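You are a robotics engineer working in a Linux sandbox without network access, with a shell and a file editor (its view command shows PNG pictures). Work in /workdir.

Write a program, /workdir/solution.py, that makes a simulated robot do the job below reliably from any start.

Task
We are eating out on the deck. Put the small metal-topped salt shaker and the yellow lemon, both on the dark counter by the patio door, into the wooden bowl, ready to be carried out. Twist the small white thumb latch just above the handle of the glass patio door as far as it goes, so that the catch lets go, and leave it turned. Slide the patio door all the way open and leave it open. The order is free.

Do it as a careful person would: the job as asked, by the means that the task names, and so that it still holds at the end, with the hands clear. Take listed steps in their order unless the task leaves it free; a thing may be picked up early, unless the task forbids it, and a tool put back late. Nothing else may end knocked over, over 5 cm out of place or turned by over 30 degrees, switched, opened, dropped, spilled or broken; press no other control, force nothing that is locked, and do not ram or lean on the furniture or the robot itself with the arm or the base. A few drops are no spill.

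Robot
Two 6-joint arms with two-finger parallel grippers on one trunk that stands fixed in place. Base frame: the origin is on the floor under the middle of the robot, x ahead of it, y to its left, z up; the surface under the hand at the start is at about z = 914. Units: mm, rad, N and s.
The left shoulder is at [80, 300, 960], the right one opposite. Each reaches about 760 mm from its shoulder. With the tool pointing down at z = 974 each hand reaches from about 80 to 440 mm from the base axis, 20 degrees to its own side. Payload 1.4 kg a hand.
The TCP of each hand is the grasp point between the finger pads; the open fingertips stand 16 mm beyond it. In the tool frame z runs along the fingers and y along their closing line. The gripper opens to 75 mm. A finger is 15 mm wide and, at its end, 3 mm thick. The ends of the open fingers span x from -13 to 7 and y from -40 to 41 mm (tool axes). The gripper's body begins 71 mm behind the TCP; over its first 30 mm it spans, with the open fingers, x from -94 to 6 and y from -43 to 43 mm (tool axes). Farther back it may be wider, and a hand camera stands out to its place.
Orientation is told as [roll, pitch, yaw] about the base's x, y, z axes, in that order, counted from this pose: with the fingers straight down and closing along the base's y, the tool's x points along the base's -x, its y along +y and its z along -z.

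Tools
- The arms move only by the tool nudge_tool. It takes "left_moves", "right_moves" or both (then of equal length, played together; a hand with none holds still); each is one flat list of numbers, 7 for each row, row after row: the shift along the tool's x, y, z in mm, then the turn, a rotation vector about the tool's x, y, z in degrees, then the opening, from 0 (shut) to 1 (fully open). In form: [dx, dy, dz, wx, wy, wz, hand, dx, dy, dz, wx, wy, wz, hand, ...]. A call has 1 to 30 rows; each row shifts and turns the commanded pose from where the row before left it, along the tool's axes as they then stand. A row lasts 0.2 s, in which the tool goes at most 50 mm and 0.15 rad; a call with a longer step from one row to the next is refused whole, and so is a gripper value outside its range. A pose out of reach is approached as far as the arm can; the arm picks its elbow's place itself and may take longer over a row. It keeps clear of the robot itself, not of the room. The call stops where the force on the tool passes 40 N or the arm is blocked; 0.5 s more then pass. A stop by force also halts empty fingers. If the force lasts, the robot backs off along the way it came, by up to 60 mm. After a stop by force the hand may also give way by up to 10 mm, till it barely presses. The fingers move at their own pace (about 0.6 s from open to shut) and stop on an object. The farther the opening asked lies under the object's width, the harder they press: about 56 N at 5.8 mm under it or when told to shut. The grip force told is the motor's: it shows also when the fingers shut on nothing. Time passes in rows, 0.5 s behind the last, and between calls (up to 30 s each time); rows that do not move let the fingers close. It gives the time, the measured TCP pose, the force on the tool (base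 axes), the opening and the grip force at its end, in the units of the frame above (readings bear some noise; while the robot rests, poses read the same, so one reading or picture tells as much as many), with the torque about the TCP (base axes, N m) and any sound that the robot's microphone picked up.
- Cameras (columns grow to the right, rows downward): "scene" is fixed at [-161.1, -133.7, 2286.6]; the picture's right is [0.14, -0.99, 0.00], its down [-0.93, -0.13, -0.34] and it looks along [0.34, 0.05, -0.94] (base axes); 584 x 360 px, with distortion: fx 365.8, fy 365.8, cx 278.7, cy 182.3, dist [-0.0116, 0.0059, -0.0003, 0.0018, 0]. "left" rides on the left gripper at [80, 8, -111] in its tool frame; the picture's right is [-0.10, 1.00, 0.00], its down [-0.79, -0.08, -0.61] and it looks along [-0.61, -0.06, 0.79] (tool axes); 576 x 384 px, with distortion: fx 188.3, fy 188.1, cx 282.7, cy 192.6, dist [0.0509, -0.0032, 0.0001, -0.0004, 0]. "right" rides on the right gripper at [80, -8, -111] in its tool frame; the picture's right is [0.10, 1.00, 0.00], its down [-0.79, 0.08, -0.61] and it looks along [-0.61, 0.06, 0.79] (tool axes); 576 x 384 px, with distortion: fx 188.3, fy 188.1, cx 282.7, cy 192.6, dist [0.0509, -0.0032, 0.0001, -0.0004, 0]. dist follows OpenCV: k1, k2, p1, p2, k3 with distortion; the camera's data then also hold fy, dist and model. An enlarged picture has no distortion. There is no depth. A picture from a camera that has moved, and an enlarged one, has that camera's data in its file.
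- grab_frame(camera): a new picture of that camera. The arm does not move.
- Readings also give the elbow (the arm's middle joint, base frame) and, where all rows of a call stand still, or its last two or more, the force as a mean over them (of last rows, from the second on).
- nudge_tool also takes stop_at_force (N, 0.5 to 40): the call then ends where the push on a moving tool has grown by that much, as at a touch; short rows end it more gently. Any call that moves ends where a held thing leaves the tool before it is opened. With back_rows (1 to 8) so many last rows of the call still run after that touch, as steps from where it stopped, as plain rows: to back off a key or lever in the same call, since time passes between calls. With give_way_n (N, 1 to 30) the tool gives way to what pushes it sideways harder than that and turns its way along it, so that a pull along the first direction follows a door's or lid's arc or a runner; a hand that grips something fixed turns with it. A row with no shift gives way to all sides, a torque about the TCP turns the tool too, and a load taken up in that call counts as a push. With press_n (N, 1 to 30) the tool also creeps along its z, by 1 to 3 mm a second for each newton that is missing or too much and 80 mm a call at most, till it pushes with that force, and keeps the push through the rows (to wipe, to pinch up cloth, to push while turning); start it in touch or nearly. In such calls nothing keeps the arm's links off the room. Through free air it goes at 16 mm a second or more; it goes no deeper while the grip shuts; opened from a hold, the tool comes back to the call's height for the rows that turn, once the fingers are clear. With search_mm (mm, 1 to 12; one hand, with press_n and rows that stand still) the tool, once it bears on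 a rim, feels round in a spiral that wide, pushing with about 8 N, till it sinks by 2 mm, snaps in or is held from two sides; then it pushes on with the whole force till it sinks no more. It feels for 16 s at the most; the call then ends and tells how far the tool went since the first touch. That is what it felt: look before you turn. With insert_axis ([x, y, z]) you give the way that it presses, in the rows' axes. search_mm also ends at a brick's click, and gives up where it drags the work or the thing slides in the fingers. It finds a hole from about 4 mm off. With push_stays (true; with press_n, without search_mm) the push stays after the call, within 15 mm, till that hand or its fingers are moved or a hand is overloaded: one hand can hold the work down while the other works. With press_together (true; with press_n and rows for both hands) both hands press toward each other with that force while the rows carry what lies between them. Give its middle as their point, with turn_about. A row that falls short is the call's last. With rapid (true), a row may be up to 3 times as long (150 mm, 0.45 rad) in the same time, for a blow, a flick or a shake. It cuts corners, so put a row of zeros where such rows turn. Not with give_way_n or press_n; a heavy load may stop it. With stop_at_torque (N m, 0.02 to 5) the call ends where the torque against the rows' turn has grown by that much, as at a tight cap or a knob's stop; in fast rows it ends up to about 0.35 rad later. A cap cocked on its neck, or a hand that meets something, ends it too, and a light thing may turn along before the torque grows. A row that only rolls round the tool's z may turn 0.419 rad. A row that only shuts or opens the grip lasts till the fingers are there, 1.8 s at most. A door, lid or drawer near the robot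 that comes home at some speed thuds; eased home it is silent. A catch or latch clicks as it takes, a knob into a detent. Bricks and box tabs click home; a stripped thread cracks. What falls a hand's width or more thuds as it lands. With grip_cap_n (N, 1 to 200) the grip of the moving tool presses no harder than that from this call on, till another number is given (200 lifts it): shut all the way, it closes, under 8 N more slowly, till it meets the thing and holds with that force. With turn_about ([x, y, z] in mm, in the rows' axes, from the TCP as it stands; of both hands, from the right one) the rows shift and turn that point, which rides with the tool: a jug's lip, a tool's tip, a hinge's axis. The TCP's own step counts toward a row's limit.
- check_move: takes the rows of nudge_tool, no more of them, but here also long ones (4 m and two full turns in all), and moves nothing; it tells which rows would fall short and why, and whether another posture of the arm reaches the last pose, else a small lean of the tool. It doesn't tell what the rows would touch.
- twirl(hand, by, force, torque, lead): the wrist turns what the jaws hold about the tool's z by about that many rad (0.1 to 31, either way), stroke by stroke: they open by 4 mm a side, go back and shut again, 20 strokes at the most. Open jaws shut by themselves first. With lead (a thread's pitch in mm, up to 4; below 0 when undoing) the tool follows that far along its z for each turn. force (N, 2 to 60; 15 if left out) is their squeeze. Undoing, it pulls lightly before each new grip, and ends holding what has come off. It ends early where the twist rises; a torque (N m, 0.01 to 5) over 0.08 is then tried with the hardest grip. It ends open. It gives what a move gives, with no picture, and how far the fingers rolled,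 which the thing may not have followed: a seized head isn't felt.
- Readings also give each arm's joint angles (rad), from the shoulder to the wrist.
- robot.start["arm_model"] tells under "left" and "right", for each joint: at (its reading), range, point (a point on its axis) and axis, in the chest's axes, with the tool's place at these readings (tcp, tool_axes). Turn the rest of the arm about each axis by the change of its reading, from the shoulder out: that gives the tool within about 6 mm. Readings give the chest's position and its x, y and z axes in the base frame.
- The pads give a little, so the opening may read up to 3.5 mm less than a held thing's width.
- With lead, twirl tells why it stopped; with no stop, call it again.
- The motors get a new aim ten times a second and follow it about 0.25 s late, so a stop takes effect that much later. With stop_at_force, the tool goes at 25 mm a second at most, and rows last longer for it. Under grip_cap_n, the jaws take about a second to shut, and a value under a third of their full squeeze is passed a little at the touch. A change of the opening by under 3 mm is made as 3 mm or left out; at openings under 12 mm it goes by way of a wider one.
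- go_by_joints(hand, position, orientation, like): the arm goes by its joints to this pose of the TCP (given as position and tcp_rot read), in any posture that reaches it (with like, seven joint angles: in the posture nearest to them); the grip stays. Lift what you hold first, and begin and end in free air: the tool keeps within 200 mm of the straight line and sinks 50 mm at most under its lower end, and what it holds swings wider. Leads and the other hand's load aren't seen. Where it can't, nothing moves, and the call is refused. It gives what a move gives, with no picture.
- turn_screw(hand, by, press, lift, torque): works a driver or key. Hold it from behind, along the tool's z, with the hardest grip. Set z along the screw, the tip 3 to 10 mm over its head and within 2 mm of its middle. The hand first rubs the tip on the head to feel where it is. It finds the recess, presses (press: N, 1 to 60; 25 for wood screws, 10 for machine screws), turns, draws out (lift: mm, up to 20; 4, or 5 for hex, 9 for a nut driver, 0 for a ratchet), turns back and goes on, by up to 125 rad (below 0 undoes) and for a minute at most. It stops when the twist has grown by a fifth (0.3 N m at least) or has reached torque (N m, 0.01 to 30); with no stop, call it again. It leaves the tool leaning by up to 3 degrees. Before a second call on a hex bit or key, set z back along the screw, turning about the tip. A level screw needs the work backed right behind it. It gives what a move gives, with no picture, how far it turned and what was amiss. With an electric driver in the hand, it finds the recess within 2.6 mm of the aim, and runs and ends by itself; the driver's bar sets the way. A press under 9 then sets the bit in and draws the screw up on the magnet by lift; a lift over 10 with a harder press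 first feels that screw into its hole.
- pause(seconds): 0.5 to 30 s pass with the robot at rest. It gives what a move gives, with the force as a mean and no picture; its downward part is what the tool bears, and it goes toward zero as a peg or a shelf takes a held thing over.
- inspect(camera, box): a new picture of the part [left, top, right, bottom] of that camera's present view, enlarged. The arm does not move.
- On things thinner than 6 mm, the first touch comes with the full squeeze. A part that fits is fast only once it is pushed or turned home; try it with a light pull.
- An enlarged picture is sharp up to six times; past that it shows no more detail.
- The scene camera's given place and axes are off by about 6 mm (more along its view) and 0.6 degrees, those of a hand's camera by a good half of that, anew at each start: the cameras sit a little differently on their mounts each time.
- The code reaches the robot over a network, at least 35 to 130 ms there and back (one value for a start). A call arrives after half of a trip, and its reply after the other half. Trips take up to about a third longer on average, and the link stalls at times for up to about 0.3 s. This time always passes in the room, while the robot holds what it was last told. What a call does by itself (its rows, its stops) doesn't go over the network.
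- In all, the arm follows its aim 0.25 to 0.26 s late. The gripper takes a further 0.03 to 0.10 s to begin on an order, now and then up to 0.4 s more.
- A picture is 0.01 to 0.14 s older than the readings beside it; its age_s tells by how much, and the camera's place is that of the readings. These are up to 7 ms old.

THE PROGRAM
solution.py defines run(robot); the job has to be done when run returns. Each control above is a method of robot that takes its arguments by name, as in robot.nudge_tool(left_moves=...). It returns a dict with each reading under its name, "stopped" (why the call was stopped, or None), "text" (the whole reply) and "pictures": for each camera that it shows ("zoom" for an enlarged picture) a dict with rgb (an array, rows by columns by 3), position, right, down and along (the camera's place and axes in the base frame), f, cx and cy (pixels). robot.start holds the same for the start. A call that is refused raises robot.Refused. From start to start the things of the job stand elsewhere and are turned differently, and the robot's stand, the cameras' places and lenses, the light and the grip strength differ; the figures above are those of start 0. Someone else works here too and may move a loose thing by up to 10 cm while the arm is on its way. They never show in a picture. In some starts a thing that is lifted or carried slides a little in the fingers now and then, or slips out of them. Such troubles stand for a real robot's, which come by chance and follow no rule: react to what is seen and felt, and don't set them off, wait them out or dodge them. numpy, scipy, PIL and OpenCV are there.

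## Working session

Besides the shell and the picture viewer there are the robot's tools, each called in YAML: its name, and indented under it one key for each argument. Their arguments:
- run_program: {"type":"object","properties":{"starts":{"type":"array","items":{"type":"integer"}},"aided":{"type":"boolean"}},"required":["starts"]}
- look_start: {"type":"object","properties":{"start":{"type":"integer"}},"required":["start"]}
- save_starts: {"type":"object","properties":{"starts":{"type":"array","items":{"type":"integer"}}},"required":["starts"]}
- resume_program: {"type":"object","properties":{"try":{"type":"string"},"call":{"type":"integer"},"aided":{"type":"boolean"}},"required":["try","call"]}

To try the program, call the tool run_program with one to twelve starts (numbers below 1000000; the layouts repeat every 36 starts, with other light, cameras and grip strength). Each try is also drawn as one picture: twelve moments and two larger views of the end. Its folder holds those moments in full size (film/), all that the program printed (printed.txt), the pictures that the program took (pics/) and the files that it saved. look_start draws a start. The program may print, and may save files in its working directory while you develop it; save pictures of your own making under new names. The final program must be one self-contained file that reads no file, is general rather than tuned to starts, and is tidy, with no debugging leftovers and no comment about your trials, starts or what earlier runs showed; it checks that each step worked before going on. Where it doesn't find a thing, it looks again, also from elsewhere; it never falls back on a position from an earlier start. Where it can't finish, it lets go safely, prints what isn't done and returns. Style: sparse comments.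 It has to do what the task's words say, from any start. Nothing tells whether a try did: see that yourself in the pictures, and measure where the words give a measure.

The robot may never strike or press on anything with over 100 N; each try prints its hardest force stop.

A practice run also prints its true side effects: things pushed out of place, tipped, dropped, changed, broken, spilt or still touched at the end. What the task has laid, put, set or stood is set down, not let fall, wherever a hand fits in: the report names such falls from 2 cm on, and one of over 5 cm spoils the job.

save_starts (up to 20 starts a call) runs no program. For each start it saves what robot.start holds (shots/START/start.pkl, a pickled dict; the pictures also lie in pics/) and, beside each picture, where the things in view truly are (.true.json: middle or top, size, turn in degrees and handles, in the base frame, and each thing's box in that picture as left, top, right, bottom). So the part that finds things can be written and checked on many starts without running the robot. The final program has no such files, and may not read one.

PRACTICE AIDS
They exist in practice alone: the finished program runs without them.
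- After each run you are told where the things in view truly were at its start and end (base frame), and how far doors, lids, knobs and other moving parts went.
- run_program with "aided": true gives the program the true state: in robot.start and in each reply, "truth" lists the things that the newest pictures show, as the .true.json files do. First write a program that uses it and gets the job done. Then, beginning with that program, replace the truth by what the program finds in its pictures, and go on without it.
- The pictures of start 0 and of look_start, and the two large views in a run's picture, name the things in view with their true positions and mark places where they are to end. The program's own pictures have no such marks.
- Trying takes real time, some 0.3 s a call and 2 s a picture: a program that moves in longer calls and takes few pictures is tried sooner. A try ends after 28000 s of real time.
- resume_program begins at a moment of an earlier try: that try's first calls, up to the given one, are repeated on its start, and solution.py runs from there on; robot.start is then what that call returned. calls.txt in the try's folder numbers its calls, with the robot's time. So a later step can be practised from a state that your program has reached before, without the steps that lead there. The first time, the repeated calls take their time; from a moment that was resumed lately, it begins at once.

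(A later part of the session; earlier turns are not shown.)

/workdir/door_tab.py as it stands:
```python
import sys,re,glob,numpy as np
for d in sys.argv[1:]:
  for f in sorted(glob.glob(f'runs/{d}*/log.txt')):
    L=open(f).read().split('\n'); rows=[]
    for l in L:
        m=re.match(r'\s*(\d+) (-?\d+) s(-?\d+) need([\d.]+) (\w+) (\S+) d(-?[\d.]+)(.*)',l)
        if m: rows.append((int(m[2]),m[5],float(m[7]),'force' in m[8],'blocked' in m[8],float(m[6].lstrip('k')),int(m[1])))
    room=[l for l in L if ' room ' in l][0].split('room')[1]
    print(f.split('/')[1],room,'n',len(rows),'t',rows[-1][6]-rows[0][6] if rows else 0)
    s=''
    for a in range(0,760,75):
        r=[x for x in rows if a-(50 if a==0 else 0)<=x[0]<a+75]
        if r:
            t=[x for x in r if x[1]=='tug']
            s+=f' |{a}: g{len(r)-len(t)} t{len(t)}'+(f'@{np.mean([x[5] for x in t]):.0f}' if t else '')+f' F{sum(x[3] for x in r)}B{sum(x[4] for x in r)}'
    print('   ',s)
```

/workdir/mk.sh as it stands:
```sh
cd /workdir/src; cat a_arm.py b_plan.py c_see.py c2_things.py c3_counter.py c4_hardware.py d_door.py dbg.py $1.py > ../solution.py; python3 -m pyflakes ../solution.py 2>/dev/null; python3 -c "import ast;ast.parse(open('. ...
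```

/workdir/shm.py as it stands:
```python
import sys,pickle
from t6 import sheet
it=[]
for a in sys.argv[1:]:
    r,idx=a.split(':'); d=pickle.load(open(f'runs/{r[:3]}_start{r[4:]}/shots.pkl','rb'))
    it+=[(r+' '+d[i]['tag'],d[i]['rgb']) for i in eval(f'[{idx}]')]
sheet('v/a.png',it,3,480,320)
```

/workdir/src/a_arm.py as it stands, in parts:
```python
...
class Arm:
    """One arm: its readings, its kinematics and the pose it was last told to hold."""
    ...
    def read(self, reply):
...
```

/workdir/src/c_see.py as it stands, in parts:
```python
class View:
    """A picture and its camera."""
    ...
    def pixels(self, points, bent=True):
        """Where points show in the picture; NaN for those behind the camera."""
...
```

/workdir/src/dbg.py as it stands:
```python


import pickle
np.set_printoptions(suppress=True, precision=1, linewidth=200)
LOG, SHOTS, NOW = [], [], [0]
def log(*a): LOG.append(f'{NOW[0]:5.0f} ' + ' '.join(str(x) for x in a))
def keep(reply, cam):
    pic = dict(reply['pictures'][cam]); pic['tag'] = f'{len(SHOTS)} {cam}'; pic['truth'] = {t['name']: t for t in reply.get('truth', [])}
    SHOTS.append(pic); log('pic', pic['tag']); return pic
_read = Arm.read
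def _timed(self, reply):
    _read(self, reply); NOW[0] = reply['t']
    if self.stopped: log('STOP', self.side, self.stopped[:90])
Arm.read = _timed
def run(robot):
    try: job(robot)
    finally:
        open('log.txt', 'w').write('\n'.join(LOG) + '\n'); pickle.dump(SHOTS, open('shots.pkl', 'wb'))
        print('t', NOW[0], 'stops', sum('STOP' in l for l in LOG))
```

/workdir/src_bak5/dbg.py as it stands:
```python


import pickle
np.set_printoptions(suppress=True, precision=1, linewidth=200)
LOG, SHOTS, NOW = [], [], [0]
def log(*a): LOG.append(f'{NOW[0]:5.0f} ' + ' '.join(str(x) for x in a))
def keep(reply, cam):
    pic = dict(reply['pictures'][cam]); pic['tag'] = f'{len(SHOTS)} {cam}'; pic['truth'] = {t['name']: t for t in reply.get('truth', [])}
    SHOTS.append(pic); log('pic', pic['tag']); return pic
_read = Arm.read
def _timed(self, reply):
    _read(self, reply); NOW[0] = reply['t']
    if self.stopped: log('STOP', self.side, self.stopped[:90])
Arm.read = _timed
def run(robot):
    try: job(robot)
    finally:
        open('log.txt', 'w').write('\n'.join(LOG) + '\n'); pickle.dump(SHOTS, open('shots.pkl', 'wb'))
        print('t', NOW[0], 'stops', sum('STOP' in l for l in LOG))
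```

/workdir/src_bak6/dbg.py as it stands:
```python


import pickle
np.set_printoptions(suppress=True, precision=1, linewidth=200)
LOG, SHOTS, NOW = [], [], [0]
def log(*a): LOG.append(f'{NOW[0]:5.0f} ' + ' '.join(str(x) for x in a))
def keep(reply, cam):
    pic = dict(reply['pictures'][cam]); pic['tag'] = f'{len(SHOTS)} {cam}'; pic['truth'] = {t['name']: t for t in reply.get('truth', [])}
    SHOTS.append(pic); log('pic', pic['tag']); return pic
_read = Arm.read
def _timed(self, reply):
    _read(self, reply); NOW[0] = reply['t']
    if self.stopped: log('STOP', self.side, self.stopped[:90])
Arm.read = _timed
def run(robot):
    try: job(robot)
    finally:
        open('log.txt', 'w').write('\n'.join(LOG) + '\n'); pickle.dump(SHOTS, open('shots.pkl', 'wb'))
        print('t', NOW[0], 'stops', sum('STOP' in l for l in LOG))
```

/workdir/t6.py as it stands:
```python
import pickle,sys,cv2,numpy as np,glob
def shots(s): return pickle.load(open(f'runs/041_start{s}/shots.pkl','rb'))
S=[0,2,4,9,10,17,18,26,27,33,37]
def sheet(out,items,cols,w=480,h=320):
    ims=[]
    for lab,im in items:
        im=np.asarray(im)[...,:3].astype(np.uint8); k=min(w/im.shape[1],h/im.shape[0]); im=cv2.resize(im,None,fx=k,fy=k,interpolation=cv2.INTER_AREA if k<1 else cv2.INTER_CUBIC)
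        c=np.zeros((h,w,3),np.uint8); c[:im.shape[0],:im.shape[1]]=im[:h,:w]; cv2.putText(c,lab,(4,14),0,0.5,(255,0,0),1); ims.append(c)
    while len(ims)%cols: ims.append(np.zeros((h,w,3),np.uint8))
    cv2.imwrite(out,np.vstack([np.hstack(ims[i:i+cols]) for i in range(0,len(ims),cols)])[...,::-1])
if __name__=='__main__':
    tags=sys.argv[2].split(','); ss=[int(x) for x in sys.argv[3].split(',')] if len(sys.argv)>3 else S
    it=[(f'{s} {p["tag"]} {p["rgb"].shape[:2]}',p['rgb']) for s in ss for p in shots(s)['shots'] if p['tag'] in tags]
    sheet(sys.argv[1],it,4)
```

```bash
cd /workdir; echo 155; sed -n '/latch seen/,$p' runs/047_start155/log.txt | grep -v settle | head -24; echo 148; sed -n '/latch seen/,$p' runs/047_start148/log.txt | grep -E "leaf|near|bar|TROUB" | head -14; echo 158;  grep -E "in bowl|top|pic" runs/047_start158/log.txt | head -20; echo 162; grep -v "settle\|also" runs/047_start162/log.txt | head -24 | cut -c1-330; python3 door_tab.py 047
```

```text
155
  123 latch seen 48 0.73
  135 pic 19 left
  135 leaf left [19.  -4.1 -1.8] [-0.54, 46.0, 0.75]
  138 pic 20 left
  138 near [-3.7  3.9  2.5] roll -0.5 latch 40 0.67
  146 bar 0 16.1 [-32.7  40.5 983.9] [-31.  35. 980.] -0.0
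  158 bar -64.0 44.5 [-39.6  27.5 991. ] [-41.1  24.3 980. ] -63.0
  158 end 0.0
  165 TROUBLE the handle is not in the grip
  172 pic 21 left
  172 leaf left [19.5 -3.7 -1.7] [-0.8, 46.0, 0.75]
  174 pic 22 left
  174 near [-3.6  3.6  2.5] roll -0.6 latch 42 0.67
  182 bar 0 16.1 [-32.6  40.3 983.6] [-31.  35. 980.] -0.0
  194 bar -64.0 44.9 [-40.1  27.1 988.5] [-41.1  24.1 980. ] -63.0
  194 end 0.0
  201 TROUBLE the handle is not in the grip
  207 pic 23 left
  207 leaf left [18.6 -3.1 -1.9] [-0.99, 44.0, 0.74]
  210 pic 24 left
  210 near [-2.5  2.3  2.5] roll -0.6 latch 44 0.65
  218 bar 0 16.1 [-32.7  41.3 982.7] [-31.  35. 980.] -0.0
  230 bar -64.0 44.9 [-39.8  28.4 989.4] [-41.1  25.  980. ] -63.0
  230 end 0.0
148
  134 leaf right [5.  3.1 1.3] [0.06, 44.0, 0.65]
  137 near [ 8.4 -1.8 12.8] roll -0.3 latch 32 0.54
  145 bar 0 18.0 [-37.   30.  984.7] [-31.  35. 980.] -5.0
  152 bar 47.0 19.9 [-48.2  39.2 979.5] [-44.9  30.5 981.4] 15.0
  178 bar 0 17.4 [-37.7  65.9 982.4] [-33.9  76.2 980. ] -5.0
  185 bar 47.0 19.2 [-48.9  73.3 980.4] [-45.2  63.2 982.7] 15.0
  207 leaf left [-3.  -6.6  5.4] [3.09, 48.0, 0.57]
  209 near [-2.7  2.5  0.8] roll 2.8 latch 46 0.51
  217 bar 0 15.4 [-32.6  92.6 983.9] [-31.   88.6 980. ] -0.0
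  229 bar -70.0 46.8 [-40.6  82.9 989. ] [-42.8  75.7 980. ] -68.0
  237 TROUBLE the handle is not in the grip
  243 leaf left [-5.  -6.4  3.6] [3.14, 48.0, 0.61]
  246 near [-0.7  2.2  2.6] roll 2.8 latch 48 0.55
  254 bar 0 15.4 [-32.8  92.7 983.9] [-31.   88.6 980. ] -0.0
158
    9 pic 0 zoom
   13 pic 1 right
   16 pic 2 right
   16 top [-4.3  1.4 -9.7] 0.96
   16 in bowl lemon 0
   16 in bowl shaker 179
   20 pic 3 right
   24 pic 4 right
   28 pic 5 right
   38 pic 6 right
   41 pic 7 right
   56 pic 8 right
   56 top [-5.3 -1.7 -0.9] 0.95
   56 in bowl lemon 3453
   56 in bowl shaker 346
   67 pic 9 right
   69 pic 10 right
   91 pic 11 right
   99 pic 12 right
  102 pic 13 right
162
    6 room [668.  -77.7  -0. ] -0.7304 0.72098494
    9 pic 0 zoom
    9 overlook 10 [('bowl', array([ 212., -660.,  970.]), array([0., 0., 1.]), np.float64(1.0)), ('lemon', array([ 455., -711.,  942.]), array([0.7, 0.7, 0. ]), np.float64(0.98)), ('shaker', array([ 407., -616.,  958.]), array([0., 0., 1.]), np.float64(0.81)), ('glass', array([ 341., -878.,  960.]), array([0., 0., 1.]), np.float
   12 pic 1 right
   12 glance bowl [ 209.1 -691.8  978.4] [0. 0. 1.] 0.97 [ -2.6 -31.4   8.8]
   16 pic 2 right
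   16 top [ 1.8  4.8 -6.6] 0.99
   16 in bowl lemon 0
   16 in bowl shaker 49
   20 pic 3 right
   20 glance lemon [ 365.7 -728.8  975. ] [0.2 1.  0. ] 0.16 [-86.5  13.8  23.6]
   22 pic 4 right
   22 glance lemon [ 301.8 -673.6  977.5] [0.1 1.  0. ] 0.33 [-110.5 -149.1   26.1]
   23 pic 5 right
   23 glance lemon [ 292.4 -700.4  973.5] [-0.8  0.6  0. ] 0.26 [-117.7   -5.9   22.1]
   25 pic 6 right
   25 glance lemon [ 179.8 -721.5  951.4] [0.7 0.7 0. ] 0.00 [0. 0. 0.]
   27 pic 7 right
   27 glance lemon [ 182.  -551.6  951.4] [0.7 0.7 0. ] 0.00 [0. 0. 0.]
   27 TROUBLE the lemon is nowhere to be seen
   31 pic 8 zoom
   31 overlook 10 [('bowl', array([ 212., -660.,  970.]), array([0., 0., 1.]), np.float64(1.0)), ('lemon', array([ 455., -711.,  942.]), array([0.7, 0.7, 0. ]), np.float64(0.98)), ('shaker', array([ 407., -616.,  958.]), array([0., 0., 1.]), np.float64(0.83)), ('glass', array([ 341., -878.,  960.]), array([0., 0., 1.]), np.float
   35 pic 9 right
   35 glance bowl [ 209.6 -691.5  978. ] [0. 0. 1.] 0.97 [ -2.2 -31.2   8.4]
047_start147  [ 705.8 -148.1    0. ] 0.013600000000000056 0.7252559 n 151 t 685
     |0: g3 t10@35 F3B2 |75: g7 t33@34 F24B5 |150: g8 t8@37 F1B8 |225: g0 t8@38 F0B8 |300: g0 t8@38 F0B8 |375: g0 t7@38 F0B7 |450: g0 t9@38 F1B8 |525: g0 t10@38 F0B10 |600: g0 t15@38 F0B15 |675: g0 t17@38 F1B16 |750: g0 t8@38 F4B4
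047_start148  [ 671.5 -100.5   -0. ] -0.7736 0.7190194 n 70 t 422
     |0: g5 t3@34 F4B1 |75: g1 t4@34 F0B4 |150: g0 t5@34 F0B5 |225: g0 t4@35 F0B4 |300: g0 t5@34 F0B5 |375: g0 t5@35 F0B5 |450: g0 t5@35 F0B5 |525: g1 t5@34 F0B5 |600: g0 t10@34 F0B10 |675: g0 t10@34 F4B6 |750: g0 t7@33 F5B2
047_start154  [681.8 -95.9  -0. ] -0.8704000000000001 0.47490966 n 76 t 395
     |0: g4 t6@35 F0B6 |75: g0 t6@36 F0B6 |150: g0 t6@37 F0B6 |225: g0 t5@38 F0B5 |300: g0 t5@38 F0B5 |375: g0 t4@38 F0B4 |450: g0 t6@37 F0B6 |525: g0 t9@36 F0B9 |600: g0 t10@37 F0B10 |675: g0 t15@37 F5B10
047_start155  [ 668.  -100.2   -0. ] -0.31599999999999995 0.5951406 n 0 t 0
    
047_start156  [694. -74.   0.] 0.42400000000000004 0.53130907 n 66 t 350
     |0: g5 t4@36 F0B5 |75: g0 t5@36 F0B5 |150: g0 t5@36 F0B5 |225: g0 t4@37 F0B4 |300: g0 t5@37 F0B5 |375: g0 t5@37 F0B5 |450: g0 t5@36 F0B5 |525: g0 t6@36 F0B6 |600: g0 t8@36 F0B8 |675: g0 t14@37 F6B8
047_start157  [ 742.5 -130.4   -0. ] -0.24399999999999986 0.5763091 n 73 t 435
     |0: g4 t7@36 F0B2 |75: g0 t7@36 F2B0 |150: g0 t6@35 F0B6 |225: g0 t4@36 F0B4 |300: g0 t4@37 F0B4 |375: g0 t3@38 F0B3 |450: g0 t6@37 F0B6 |525: g0 t6@36 F0B6 |600: g0 t11@36 F0B11 |675: g0 t15@38 F4B11
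047_start158  [ 732.9 -141.    -0. ] -0.2559999999999998 0.70825535 n 70 t 429
     |0: g3 t7@35 F0B2 |75: g0 t9@36 F1B0 |150: g0 t4@36 F0B3 |225: g0 t4@37 F0B4 |300: g0 t4@38 F0B4 |375: g0 t4@36 F0B4 |450: g0 t5@36 F0B5 |525: g0 t6@36 F0B6 |600: g0 t9@36 F0B9 |675: g0 t8@37 F0B8 |750: g0 t7@35 F6B1
047_start161  [556.7 409.9   0. ] 44.256 0.6099397 n 80 t 186
     |0: g11 t0 F0B0 |75: g5 t0 F0B0 |150: g4 t0 F0B0 |225: g5 t0 F0B0 |300: g5 t0 F0B0 |375: g6 t1@35 F0B0 |450: g0 t8@35 F0B0 |525: g0 t11@35 F0B0 |600: g0 t11@36 F0B0 |675: g0 t13@37 F5B0
047_start162  [668.  -77.7  -0. ] -0.7304 0.72098494 n 73 t 372
     |0: g4 t5@35 F0B5 |75: g0 t6@36 F0B6 |150: g0 t4@37 F0B4 |225: g0 t5@38 F0B5 |300: g0 t4@38 F0B4 |375: g0 t5@38 F0B5 |450: g0 t5@38 F0B5 |525: g0 t8@36 F0B8 |600: g0 t11@36 F0B11 |675: g0 t16@38 F6B10
047_start163  [ 706.  -157.5   -0. ] -0.3215999999999998 0.6649095 n 60 t 363
     |0: g3 t5@35 F1B1 |75: g0 t8@34 F2B0 |150: g0 t4@34 F0B3 |225: g0 t4@35 F0B4 |300: g0 t3@36 F0B3 |375: g0 t4@34 F0B4 |450: g0 t5@32 F0B5 |525: g0 t5@33 F0B5 |600: g2 t6@34 F0B6 |675: g0 t11@33 F3B8
047_start165  [ 674.8 -134.    -0. ] -0.6304000000000001 0.7341195 n 62 t 229
     |0: g6 t0 F0B0 |75: g8 t0 F0B0 |150: g4 t0 F0B0 |225: g5 t0 F0B0 |300: g0 t3@34 F0B3 |375: g0 t5@32 F0B5 |450: g5 t1@32 F0B1 |525: g6 t0 F0B0 |600: g8 t0 F0B0 |675: g3 t8@35 F4B4
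047_start166  [ 704.1 -157.     0. ] 0.6304000000000001 0.61864054 n 63 t 330
     |0: g5 t4@34 F4B0 |75: g0 t7@34 F5B0 |150: g0 t8@33 F8B0 |225: g0 t3@35 F0B3 |300: g0 t3@36 F0B3 |375: g0 t3@35 F0B3 |450: g0 t4@34 F0B4 |525: g0 t4@32 F0B4 |600: g8 t1@34 F0B1 |675: g0 t9@34 F2B7 |750: g0 t4@34 F4B0
```

```bash
cd /workdir && awk '$2>136 && $2<166' runs/047_start155/calls.txt | cut -c1-200 | head -30; head -3 runs/047_start155/calls.txt; ls runs/047_start155/film; python3 shm.py 047_155:19,20 047_158:8 047_162:1,3,4
```

```text
92 137.3 s nudge_tool
93 138.0 s nudge_tool
94 138.1 s grab_frame
95 140.8 s nudge_tool
96 142.0 s nudge_tool
97 142.7 s nudge_tool
98 143.5 s nudge_tool
99 144.3 s go_by_joints
100 145.8 s nudge_tool
101 147.2 s nudge_tool
102 147.9 s nudge_tool
103 150.7 s nudge_tool
104 151.5 s go_by_joints
105 157.6 s nudge_tool
106 158.8 s nudge_tool
107 160.5 s nudge_tool
108 161.6 s nudge_tool
109 165.2 s nudge_tool
1 4.5 s nudge_tool
2 6.4 s nudge_tool
3 9.0 s nudge_tool
00_0s.png
01_19s.png
02_44s.png
03_63s.png
04_79s.png
05_99s.png
06_126s.png
07_151s.png
08_180s.png
09_218s.png
10_270s.png
11_312s.png
```

View /workdir/v/a.png

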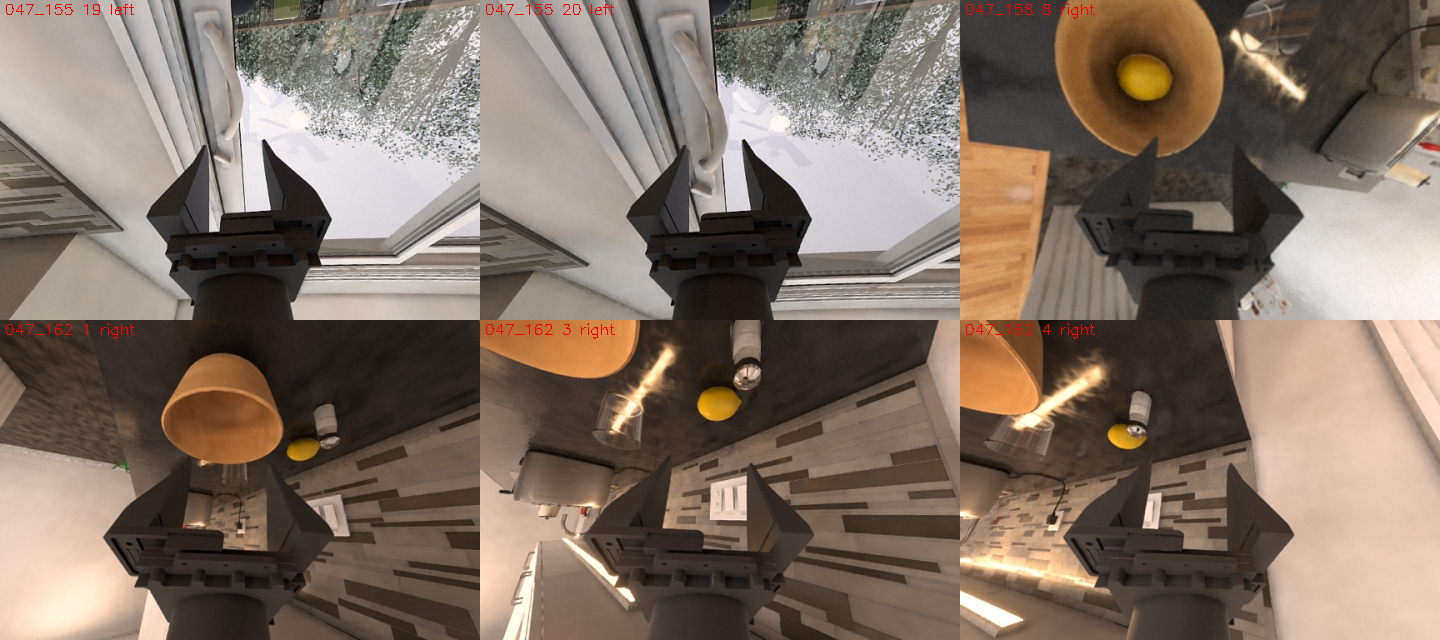

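View /workdir/runs/047_start155/film/07_151s.png

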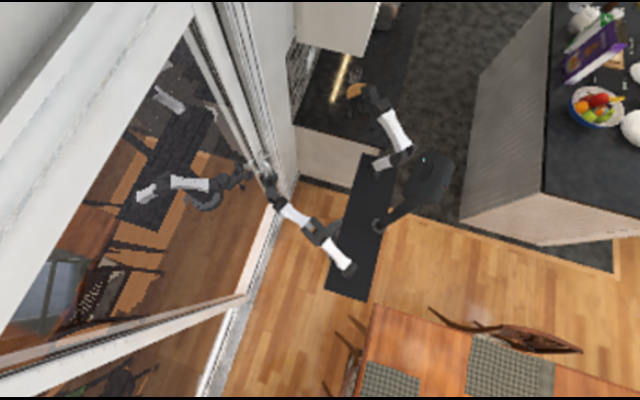

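```bash
cd /workdir && grep -h " bar " runs/04[567]_start*/log.txt | awk '{print $3, $4}' | sort -n | awk '{k=int($1/10)*10; a[k]=a[k]" "$2} END{for(k in a) print k":"substr(a[k],1,400)}' | sort -n; for f in runs/047_start*/log.txt; do echo $f $(grep -E " bar " $f | head -2 | cut -c7-) | cut -c14-200; done
```

```text
-70: 13.5 13.5 13.7 13.7 13.9 14.2 14.5 14.5 14.5 14.6 14.6 14.8 14.8 14.8 14.8 14.8 15.2 46.6 46.8
-60: 14.4 14.0 43.9 44.2 44.5 44.9 44.9 13.3 13.4 13.7 14.1 13.4 13.9
-50: 13.4
0: 15.1 15.2 15.4 15.4 15.4 15.4 15.5 15.6 15.6 15.6 15.6 15.6 15.7 15.7 15.8 15.8 16.0 16.0 16.0 16.1 16.1 16.1 16.1 16.1 16.1 16.1 16.2 16.2 16.2 16.2 16.2 16.2 16.2 16.3 16.3 16.3 16.3 16.3 16.3 16.3 16.3 16.3 16.4 16.4 16.4 16.4 16.4 16.4 16.5 16.5 16.5 16.5 16.6 16.6 16.6 16.6 16.6 16.6 16.6 16.6 16.6 16.6 16.6 16.6 16.6 16.6 16.7 16.7 16.7 16.7 16.8 16.8 16.8 16.8 16.8 16.8 16.8 16.8 16.8 16.8
30: 18.0
40: 18.0 16.6 16.6 16.6 16.9 16.9 17.0 17.2 17.2 17.2 17.4 17.4 17.4 17.4 17.7 18.0 18.0 18.4 18.4 19.2 19.3 19.4 19.7 19.7 19.9 20.3 18.0
50: 16.6 16.9 17.2 17.4 17.6 17.8 18.5 18.6 17.3 18.3 18.5 17.8 18.0 17.3 17.7 17.6 17.6 17.7 17.8 16.8 16.8 17.8
60: 17.4 17.6 17.4 17.6 18.5 17.1 17.1 17.2 17.6 17.1 17.1 17.2 16.4 16.4 16.6 16.6 16.8 17.0 17.6 17.6 18.7 16.0 16.5 17.0 17.3 17.2 17.7 18.2 16.8 16.8 16.9 17.7 16.8 17.2 17.6 17.8 18.0 16.0 16.4 16.8 16.8 16.9 17.7 17.8
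70: 16.0 16.0 16.2 16.2 16.4 16.4 16.5 16.5 16.5 16.5 16.5 16.6 16.8 16.8 16.8 16.8 16.8 17.0 17.0 17.1 17.2 17.2 17.2 17.2 17.2 17.4 17.4 17.5 17.5 17.6 17.6
t147/log.txt bar 0 17.5 [-32.7 36. 984.7] [-31. 35. 980.] -2.0 bar 47.0 19.7 [-38.9 50.8 982.8] [-36.7 49.6 980. ] 45.0
t148/log.txt bar 0 18.0 [-37. 30. 984.7] [-31. 35. 980.] -5.0 bar 47.0 19.9 [-48.2 39.2 979.5] [-44.9 30.5 981.4] 15.0
t154/log.txt bar 0 16.0 [-33.4 32.2 984.7] [-31. 35. 980.] -2.0 bar -70.0 15.2 [-39.8 18.1 987.5] [-42.9 15.8 980. ] -68.0
t155/log.txt bar 0 16.1 [-32.7 40.5 983.9] [-31. 35. 980.] -0.0 bar -64.0 44.5 [-39.6 27.5 991. ] [-41.1 24.3 980. ] -63.0
t156/log.txt bar 0 15.1 [-32.5 32.8 983. ] [-31. 35. 980.] -2.0 bar 47.0 16.6 [-40.6 49.3 982.3] [-36.8 46.4 980. ] 46.0
t157/log.txt bar 0 16.2 [-31.7 30. 983.6] [-31. 35. 980.] -3.0 bar 47.0 17.4 [-36.9 41.5 982.1] [-36.9 44.1 980. ] 45.0
t158/log.txt bar 0 16.2 [-32.8 37.1 984.4] [-31. 35. 980.] -1.0 bar 47.0 17.0 [-38.6 51.3 982.8] [-36.7 50.6 980. ] 45.0
t161/log.txt bar 0 17.1 [-32.5 37.3 980.7] [-31. 35. 980.] 0.0 bar -70.0 13.9 [-44.4 20.6 981. ] [-42.9 20.3 980. ] -70.0
t162/log.txt bar 0 16.0 [-32.3 33.3 985.1] [-31. 35. 980.] -2.0 bar -70.0 14.6 [-39.9 18.4 984.3] [-42.9 17. 980. ] -69.0
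t163/log.txt bar 0 16.9 [-32.6 32.2 984.4] [-31. 35. 980.] -2.0 bar 47.0 18.0 [-37.4 45.5 982.8] [-36.8 45.9 980. ] 46.0
t165/log.txt bar 0 17.5 [-34.7 20.6 976.6] [-31. 35. 980.] -6.0 bar 47.0 19.3 [-48.6 29.1 979.8] [-45.5 20.9 981.3] 17.0
t166/log.txt bar 0 16.6 [-31.7 32.4 984.4] [-31. 35. 980.] -3.0 bar 47.0 18.4 [-45.1 39.7 982.4] [-42.2 32.7 984.2] 20.0
```

```bash
cd /workdir && cat > src/x17.py <<'E'


def job(robot):
    arm = Arm(robot, 'left')
    arm.grip = 44
    print(arm.p, arm.q.round(2), arm.opening, arm.force)
    def shots():
        keep(robot.grab_frame(camera='left'), 'left')
        keep(robot.inspect(camera='left', box=[190, 60, 400, 220]), 'zoom')
        scene = View(robot.grab_frame(camera='scene')['pictures']['scene'])
        u, v = scene.pixels(arm.p)
        keep(robot.inspect(camera='scene', box=[int(u - 45), int(v - 30), int(u + 45), int(v + 30)]), 'zoom')
    shots()
    r = robot.nudge_tool(left_moves=[0, 0, 0, 0, 0, 0, 0] * 4, grip_cap_n=200)
    print(r['text'])
    arm.read(r)
    shots()
E
sh mk.sh x17
```

```text
(no output)
```

resume_program:
  try: "047_start155"
  call: 104

```text
start 155: the program ran to its end; ended at 158 s after 9 calls; force stops 0; side effects: patio door is still touched; patio door was not taken as far as it goes; picture: runs/048_start155/film.png
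truly, at the start (base frame, mm): salt shaker middle [392.0, -513.0, 958.0], turned -110.0 degrees; wooden bowl middle [276.0, -715.0, 970.0], turned -166.0 degrees; lemon middle [458.0, -748.0, 942.0], turned 89.0 degrees; patio door latch middle [671.0, -102.0, 1132.0], turned to -0.0 degrees (shut 0.0, open 50.0); patio door middle [698.0, 297.0, 993.0], slid to 0.0 (shut 0.0, open 740.0); tumbler middle [350.0, -904.0, 960.0], turned -90.0 degrees
truly, at the end (base frame, mm): salt shaker middle [296.0, -720.0, 969.0], turned -106.0 degrees; wooden bowl middle [276.0, -716.0, 970.0], turned -166.0 degrees; patio door latch middle [671.0, -105.0, 1141.0], turned to 50.0 degrees (shut 0.0, open 50.0); patio door middle [698.0, 297.0, 993.0], slid to -0.0 (shut 0.0, open 740.0)
truly, parts that move: patio door latch turns from 0 (shut) to 50 (open) degrees: -0 at the start, -0 to 50 on the way, 50 at the end; patio door slides from 0 (shut) to 740 (open) mm: 0 at the start, 0 to 0 on the way, -0 at the end; fan wall switch turns from -6 (shut) to 6 (open) degrees: 6 at the start, 6 to 6 on the way, 6 at the end; counter light switch turns from -6 (shut) to 6 (open) degrees: 6 at the start, 6 to 6 on the way, 6 at the end
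[652.6 -68.5 992. ] [-0.4  1.   1.1 -0.5 -0.7 -0. ] 45.8 [-19.2   7.8   0.9]
t: 157.8
left_position: [653.0, -68.2, 991.7]
left_tcp_rot: [3.063, -1.558, 2.121]
left_ft_force: [-19.0, 7.7, 0.9]
left_mean force: [-17.33, 7.3, 1.6]
left_torque: [-0.22, -0.84, 3.08]
left_opening: 44.5
left_finger_force: 53.9
left_joint angles: [0.401, 1.018, 0.0, 1.058, -0.522, 0.873, 0.009]
left_elbow: [285.1, 204.0, 1098.8]
right_position: [289.0, -488.0, 1138.6]
right_tcp_rot: [-0.012, -0.792, -0.691]
right_ft_force: [0.2, 1.2, -0.2]
right_mean force: [-0.23, 0.44, -0.35]
right_torque: [-0.05, 0.0, 0.01]
right_opening: 54.9
right_finger_force: 0.1
right_joint angles: [-0.677, -0.314, 0.0, 1.595, 1.068, 1.593, 0.01]
right_elbow: [12.0, -261.1, 1211.1]
left joints allow a turn about the tool's z of: [1.92, -1.92]
chest position: [-0.6, 0.3, 960.1]
chest axes: [[1.0, 0.0, 0.0008], [0.0, 1.0, -0.0003], [-0.0008, 0.0003, 1.0]]
t 157.8 stops 0
```

```bash
cd /workdir && python3 shm.py 048_155:0,1,2,3,4,5
```

```text
(no output)
```

View /workdir/v/a.png

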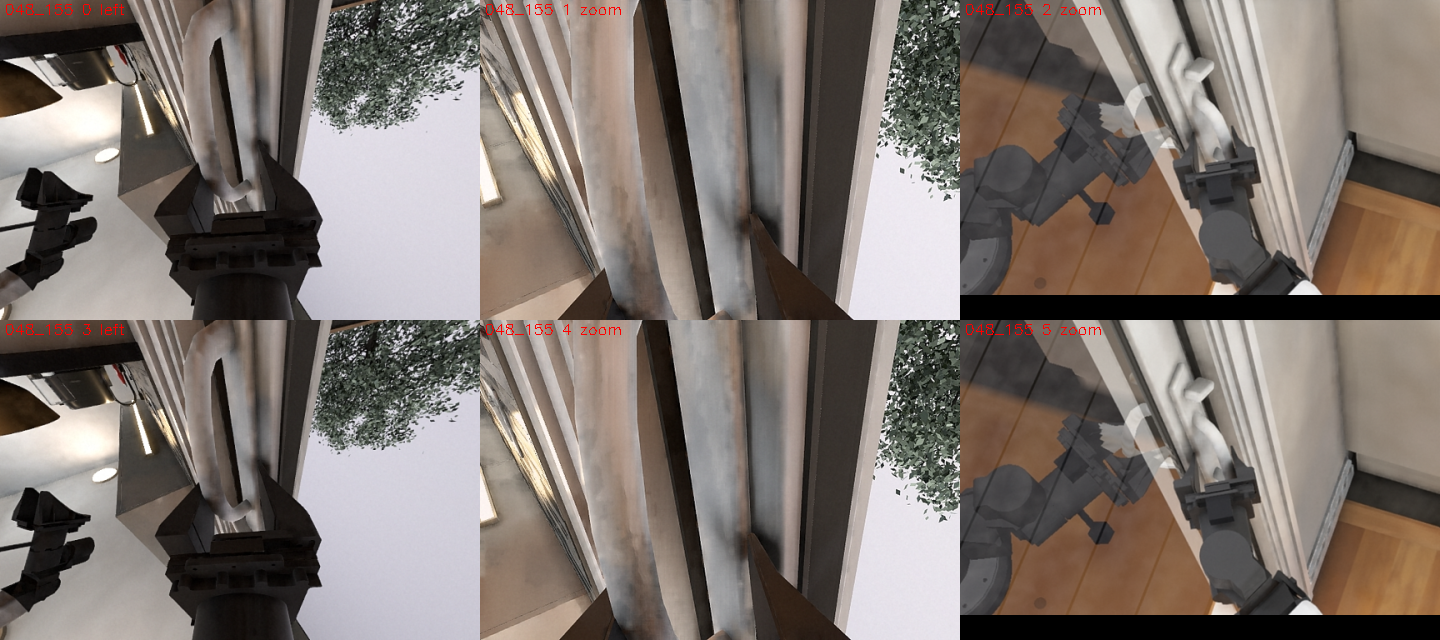

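```bash
cd /workdir && for s in 148 165 166; do echo $s; sed -n '/latch seen/,$p' runs/047_start$s/log.txt | head -22 | cut -c1-190; done; echo 147;  sed -n '/latch seen/,$p' runs/047_start147/log.txt | grep -v "settle\|STOP\|pic" | sed -n '1,3p;18,32p;48,60p' | cut -c1-150
```

```text
148
  126 latch seen 50 0.80
  134 pic 18 right
  134 leaf right [5.  3.1 1.3] [0.06, 44.0, 0.65]
  136   settle [-4.9 -0.8 -4.3] [ 1. -7.  5. -1. -0. -5.] [ -4.  20. -21.  12.   3.  -3.]
  137   settle [-2.   0.5 -1.2] [ -2.   7. -10.   7.   2.  -7.] [-2.  6. -4.  3.  5.  0.]
  137 pic 19 right
  137 near [ 8.4 -1.8 12.8] roll -0.3 latch 32 0.54
  145 bar 0 18.0 [-37.   30.  984.7] [-31.  35. 980.] -5.0
  149 STOP right stopped in row 7 (right hand): the force on the tool passed its limit at 46 N (the reading
  152 bar 47.0 19.9 [-48.2  39.2 979.5] [-44.9  30.5 981.4] 15.0
  155 13 s18 need21.0 glide k0.15 d13.3 [ -4. -28.   2.] [1.8 1.1 0.8] 18.2 41.0 
  156 STOP right stopped in row 3 (right hand): the arm was blocked (hand on something outside); the comman
  157 15 s13 need21.1 glide k0.15 d1.9 [ 1.  0. -0.] [ 0.4  0.3 -0.1] 15.1 41.0 row 3 (right hand): the arm was blocked
  160 STOP right stopped in row 10 (right hand): the force on the tool passed its limit at 40 N (the readin
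  160 21 s11 need23.1 glide k0.25 d5.4 [1. 0. 1.] [ 0.1 -0.  -0.1] 15.0 41.0 row 10 (right hand): the force on the t
  163 STOP right stopped in row 9 (right hand): the force on the tool passed its limit at 40 N (the reading
  164 22 s9 need24.1 glide k0.30 d1.7 [ 1. -1. -0.] [-0.1  0.  -0.1] 15.1 40.0 row 9 (right hand): the force on the to
  166 STOP right stopped in row 11 (right hand): the force on the tool passed its limit at 42 N (the readin
  167 32 s7 need26.1 tug 33.5 d9.8 [3. 0. 0.] [-0.   0.1 -0.2] 15.2 39.0 row 11 (right hand): the force on the t
  170 STOP right stopped in row 11 (right hand): the force on the tool passed its limit at 40 N (the readin
  171 41 s6 need26.4 tug 33.5 d9.1 [-1. -1.  0.] [-0.   0.  -0.2] 15.2 39.0 row 11 (right hand): the force on the t
  178 bar 0 17.4 [-37.7  65.9 982.4] [-33.9  76.2 980. ] -5.0
165
  210 latch seen 50 0.80
  218 pic 36 right
  218 leaf right [14.8  6.4  1.6] [1.43, 50.0, 0.64]
  220   settle [-2.9 -1.  -4.3] [ 1.  3.  1. -6. -4. -0.] [ -4.  18. -19.   8.   5.   2.]
  221   settle [ 2.  -0.7 -0.6] [ -2.  16. -12.   0.   0.   1.] [-0. -3. -5.  8.  1.  2.]
  221 pic 37 right
  221 near [11.1 -6.2 16.3] roll 1.2 latch 46 0.48
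  229 bar 0 17.5 [-34.7  20.6 976.6] [-31.  35. 980.] -6.0
  234 STOP right stopped in row 7 (right hand): the force on the tool passed its limit at 62 N (the reading
  236 bar 47.0 19.3 [-48.6  29.1 979.8] [-45.5  20.9 981.3] 17.0
  239 STOP right stopped in row 11 (right hand): the arm was blocked (hand on something outside); the comma
  240 7 s15 need21.0 glide k0.15 d7.0 [1. 1. 1.] [ 0.1  0.2 -0.2] 15.0 41.0 row 11 (right hand): the arm was blocke
  243 STOP right stopped in row 10 (right hand): the arm was blocked (hand on something outside); the comma
  244 16 s13 need21.6 glide k0.15 d8.7 [ 3.  1. -0.] [ 0.   0.1 -0. ] 15.0 41.0 row 10 (right hand): the arm was blocke
  246 STOP right stopped in row 11 (right hand): the arm was blocked (hand on something outside); the comma
  247 26 s12 need21.9 glide k0.15 d10.1 [ 3.  1. -0.] [ 0.   0.2 -0. ] 15.0 41.0 row 11 (right hand): the arm was blocke
  250 STOP right stopped in row 11 (right hand): the arm was blocked (hand on something outside); the comma
  251 36 s10 need22.1 glide k0.15 d9.7 [ 0. -0.  0.] [ 0.1 -0.  -0.1] 15.0 41.0 row 11 (right hand): the arm was blocke
  254 STOP right stopped in row 11 (right hand): the arm was blocked (hand on something outside); the comma
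  255 52 s9 need22.3 glide k0.20 d16.7 [3. 1. 1.] [ 0.   0.1 -0.2] 15.0 41.0 row 11 (right hand): the arm was blocke
  263 bar 0 17.6 [-36.3  77.1 980.8] [-34.5  87.3 980. ] -4.0
  267 STOP right stopped in row 7 (right hand): the force on the tool passed its limit at 60 N (the reading
166
  131 latch seen 50 0.83
  139 pic 18 right
  139 leaf right [  6.5   3.6 -10.3] [-0.34, 46.0, 0.69]
  142   settle [-4.5  1.7 -3.8] [ 2.  0.  2. -3. -4. -3.] [ -7.  14. -16.  12.   5.  -3.]
  142   settle [-0.5 -0.7 -0.1] [ -3.  10. -10.   5.  -1.  -5.] [ 0.  2. -2.  2.  4. -2.]
  142 pic 19 right
  142 near [ 9.5 -4.1 14.1] roll -0.1 latch 44 0.52
  151 bar 0 16.6 [-31.7  32.4 984.4] [-31.  35. 980.] -3.0
  155 STOP right stopped in row 7 (right hand): the force on the tool passed its limit at 60 N (the reading
  157 bar 47.0 18.4 [-45.1  39.7 982.4] [-42.2  32.7 984.2] 20.0
  160 STOP right stopped in row 11 (right hand): the arm was blocked (hand on something outside); the comma
  161 9 s18 need21.0 glide k0.35 d9.3 [1. 0. 3.] [0.  0.1 0.2] 15.5 41.0 row 11 (right hand): the arm was blocke
  163 STOP right stopped in row 11 (right hand): the arm was blocked (hand on something outside); the comma
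  164 11 s15 need21.3 glide k0.35 d1.2 [ 0. -1.  0.] [ 0.  -0.1  0.1] 15.5 41.0 row 11 (right hand): the arm was blocke
  167 STOP right stopped in row 11 (right hand): the arm was blocked (hand on something outside); the comma
  168 19 s13 need23.3 glide k0.60 d8.5 [ 0. -0. -1.] [ 0.1 -0.1  0. ] 15.5 41.0 row 11 (right hand): the arm was blocke
  170 STOP right stopped in row 11 (right hand): the arm was blocked (hand on something outside); the comma
  171 24 s11 need23.5 glide k0.60 d4.9 [2. 0. 1.] [ 0.   0.1 -0.1] 15.5 41.0 row 11 (right hand): the arm was blocke
  174 STOP right stopped in row 12 (right hand): the force on the tool passed its limit at 47 N (the readin
  175 41 s11 need24.7 tug 33.5 d17.5 [6. 1. 0.] [ 0.1  0.5 -0.1] 15.5 41.0 row 12 (right hand): the force on the t
  183 bar 0 16.2 [-31.4  67.9 983. ] [-30.3  76.4 980. ] -4.0
  187 STOP right stopped in row 7 (right hand): the force on the tool passed its limit at 65 N (the reading
147
  122 latch seen 48 0.77
  130 leaf right [6.  2.3 4.9] [-0.84, 40.0, 0.68]
  134 near [-3.7 -1.3  1.6] roll -1.1 latch 16 0.62
  198 50 s35 need32.3 tug 35.0 d2.2 [ 4. -0.  0.] [0.1 0.2 0.3] 16.3 40.0 row 11 (right hand): the arm was blocke
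  201 56 s32 need34.0 tug 36.5 d6.0 [-1. -0.  0.] [ 0.1 -0.   0. ] 16.3 41.0 row 11 (right hand): the arm was blocke
  204 68 s29 need34.0 tug 37.5 d11.4 [ 7.  1. -1.] [ 0.1 -0.   0.4] 16.1 42.0 row 11 (right hand): the force on the t
  208 77 s26 need34.0 tug 36.0 d9.5 [ 5.  2. -1.] [ 0.1 -0.   0.1] 16.1 41.0 row 11 (right hand): the arm was blocke
  211 85 s23 need34.0 tug 36.0 d7.9 [1. 0. 1.] [-0.   0.2  0.2] 16.1 41.0 row 12 (right hand): the force on the t
  215 99 s22 need34.0 tug 35.0 d14.5 [9. 3. 0.] [-0.1  0.3  0. ] 16.1 40.0 row 11 (right hand): the force on the t
  222 bar 0 17.5 [-36.8 130.7 984.8] [-36.8 134.5 980. ] -2.0
  229 bar 47.0 19.4 [-43.4 142.  981.6] [-42.7 144.6 980. ] 45.0
  233 99 s43 need34.0 tug 33.5 d-0.4 [-5. -1.  0.] [ 0.1 -0.1  0. ] 16.8 39.0 row 11 (right hand): the arm was blocke
  236 102 s40 need34.0 tug 34.5 d3.1 [ 0. -1. -1.] [0.1 0.  0.3] 16.8 40.0 row 11 (right hand): the arm was blocke
  239 107 s38 need34.0 tug 36.0 d5.1 [-7. -3.  1.] [ 0.3 -0.2  0.3] 16.8 41.0 row 11 (right hand): the arm was blocke
  243 114 s35 need34.0 tug 37.0 d6.8 [8. 2. 1.] [0.  0.2 0.2] 16.6 42.0 row 11 (right hand): the arm was blocke
  246 123 s33 need34.0 tug 37.0 d9.0 [-3. -1.  0.] [ 0.1 -0.   0.3] 16.6 42.0 row 11 (right hand): the force on the t
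  250 133 s30 need34.0 tug 35.5 d10.4 [ 1. -0. -0.] [ 0.1 -0.   0.2] 16.6 41.0 row 11 (right hand): the force on the t
  252 134 s29 need34.0 tug 34.5 d0.8 [-0.  0. -0.] [0.1 0.  0.2] 16.6 40.0 row 8 (right hand): the force on the to
  296 135 s4 need34.0 tug 33.5 d-0.0 [ 0. -1. -0.] [-0.1  0.1 -0.4] 15.8 39.0 row 7 (right hand): the force on the to
  299 137 s2 need34.0 tug 33.5 d1.3 [ 8.  4. -0.] [-0.2  0.2 -0.4] 15.8 39.0 row 7 (right hand): the force on the to
  301 135 s0 need34.0 tug 33.5 d-1.4 [-0. -1. -1.] [-0.  -0.  -0.5] 15.6 39.0 row 7 (right hand): the force on the to
  304 137 s-2 need34.0 tug 33.5 d1.3 [ 4.  3. -1.] [-0.1  0.1 -0.5] 15.6 39.0 row 8 (right hand): the force on the to
  306 end 136.57437747483445
  321 leaf left [  0.9 -42.3  10.2] [-4.84, 56.0, 0.32]
  323 leaf left [-15.  -11.5  29.2] [4.74, 44.0, 0.57]
  325 near [2.5 3.1 3.4] roll 3.7 latch 52 0.53
  333 bar 0 17.0 [-32.4 177.3 985.5] [-31.  171.6 980. ] 0.0
  340 bar -60.0 13.4 [-40.5 160.5 986.4] [-40.  161.5 980. ] -60.0
  342 144 s-58 need14.0 glide k0.15 d7.6 [  5. -18.   1.] [ 0.6  0.4 -0.2] 13.4 39.0 
  343 145 s-58 need14.4 glide k0.15 d0.6 [  6. -17.   2.] [ 0.5  0.4 -0.1] 13.4 39.0 
  345 145 s-58 need16.4 glide k0.15 d0.3 [  7. -19.   1.] [0.5 0.4 0. ] 13.4 39.0 
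```

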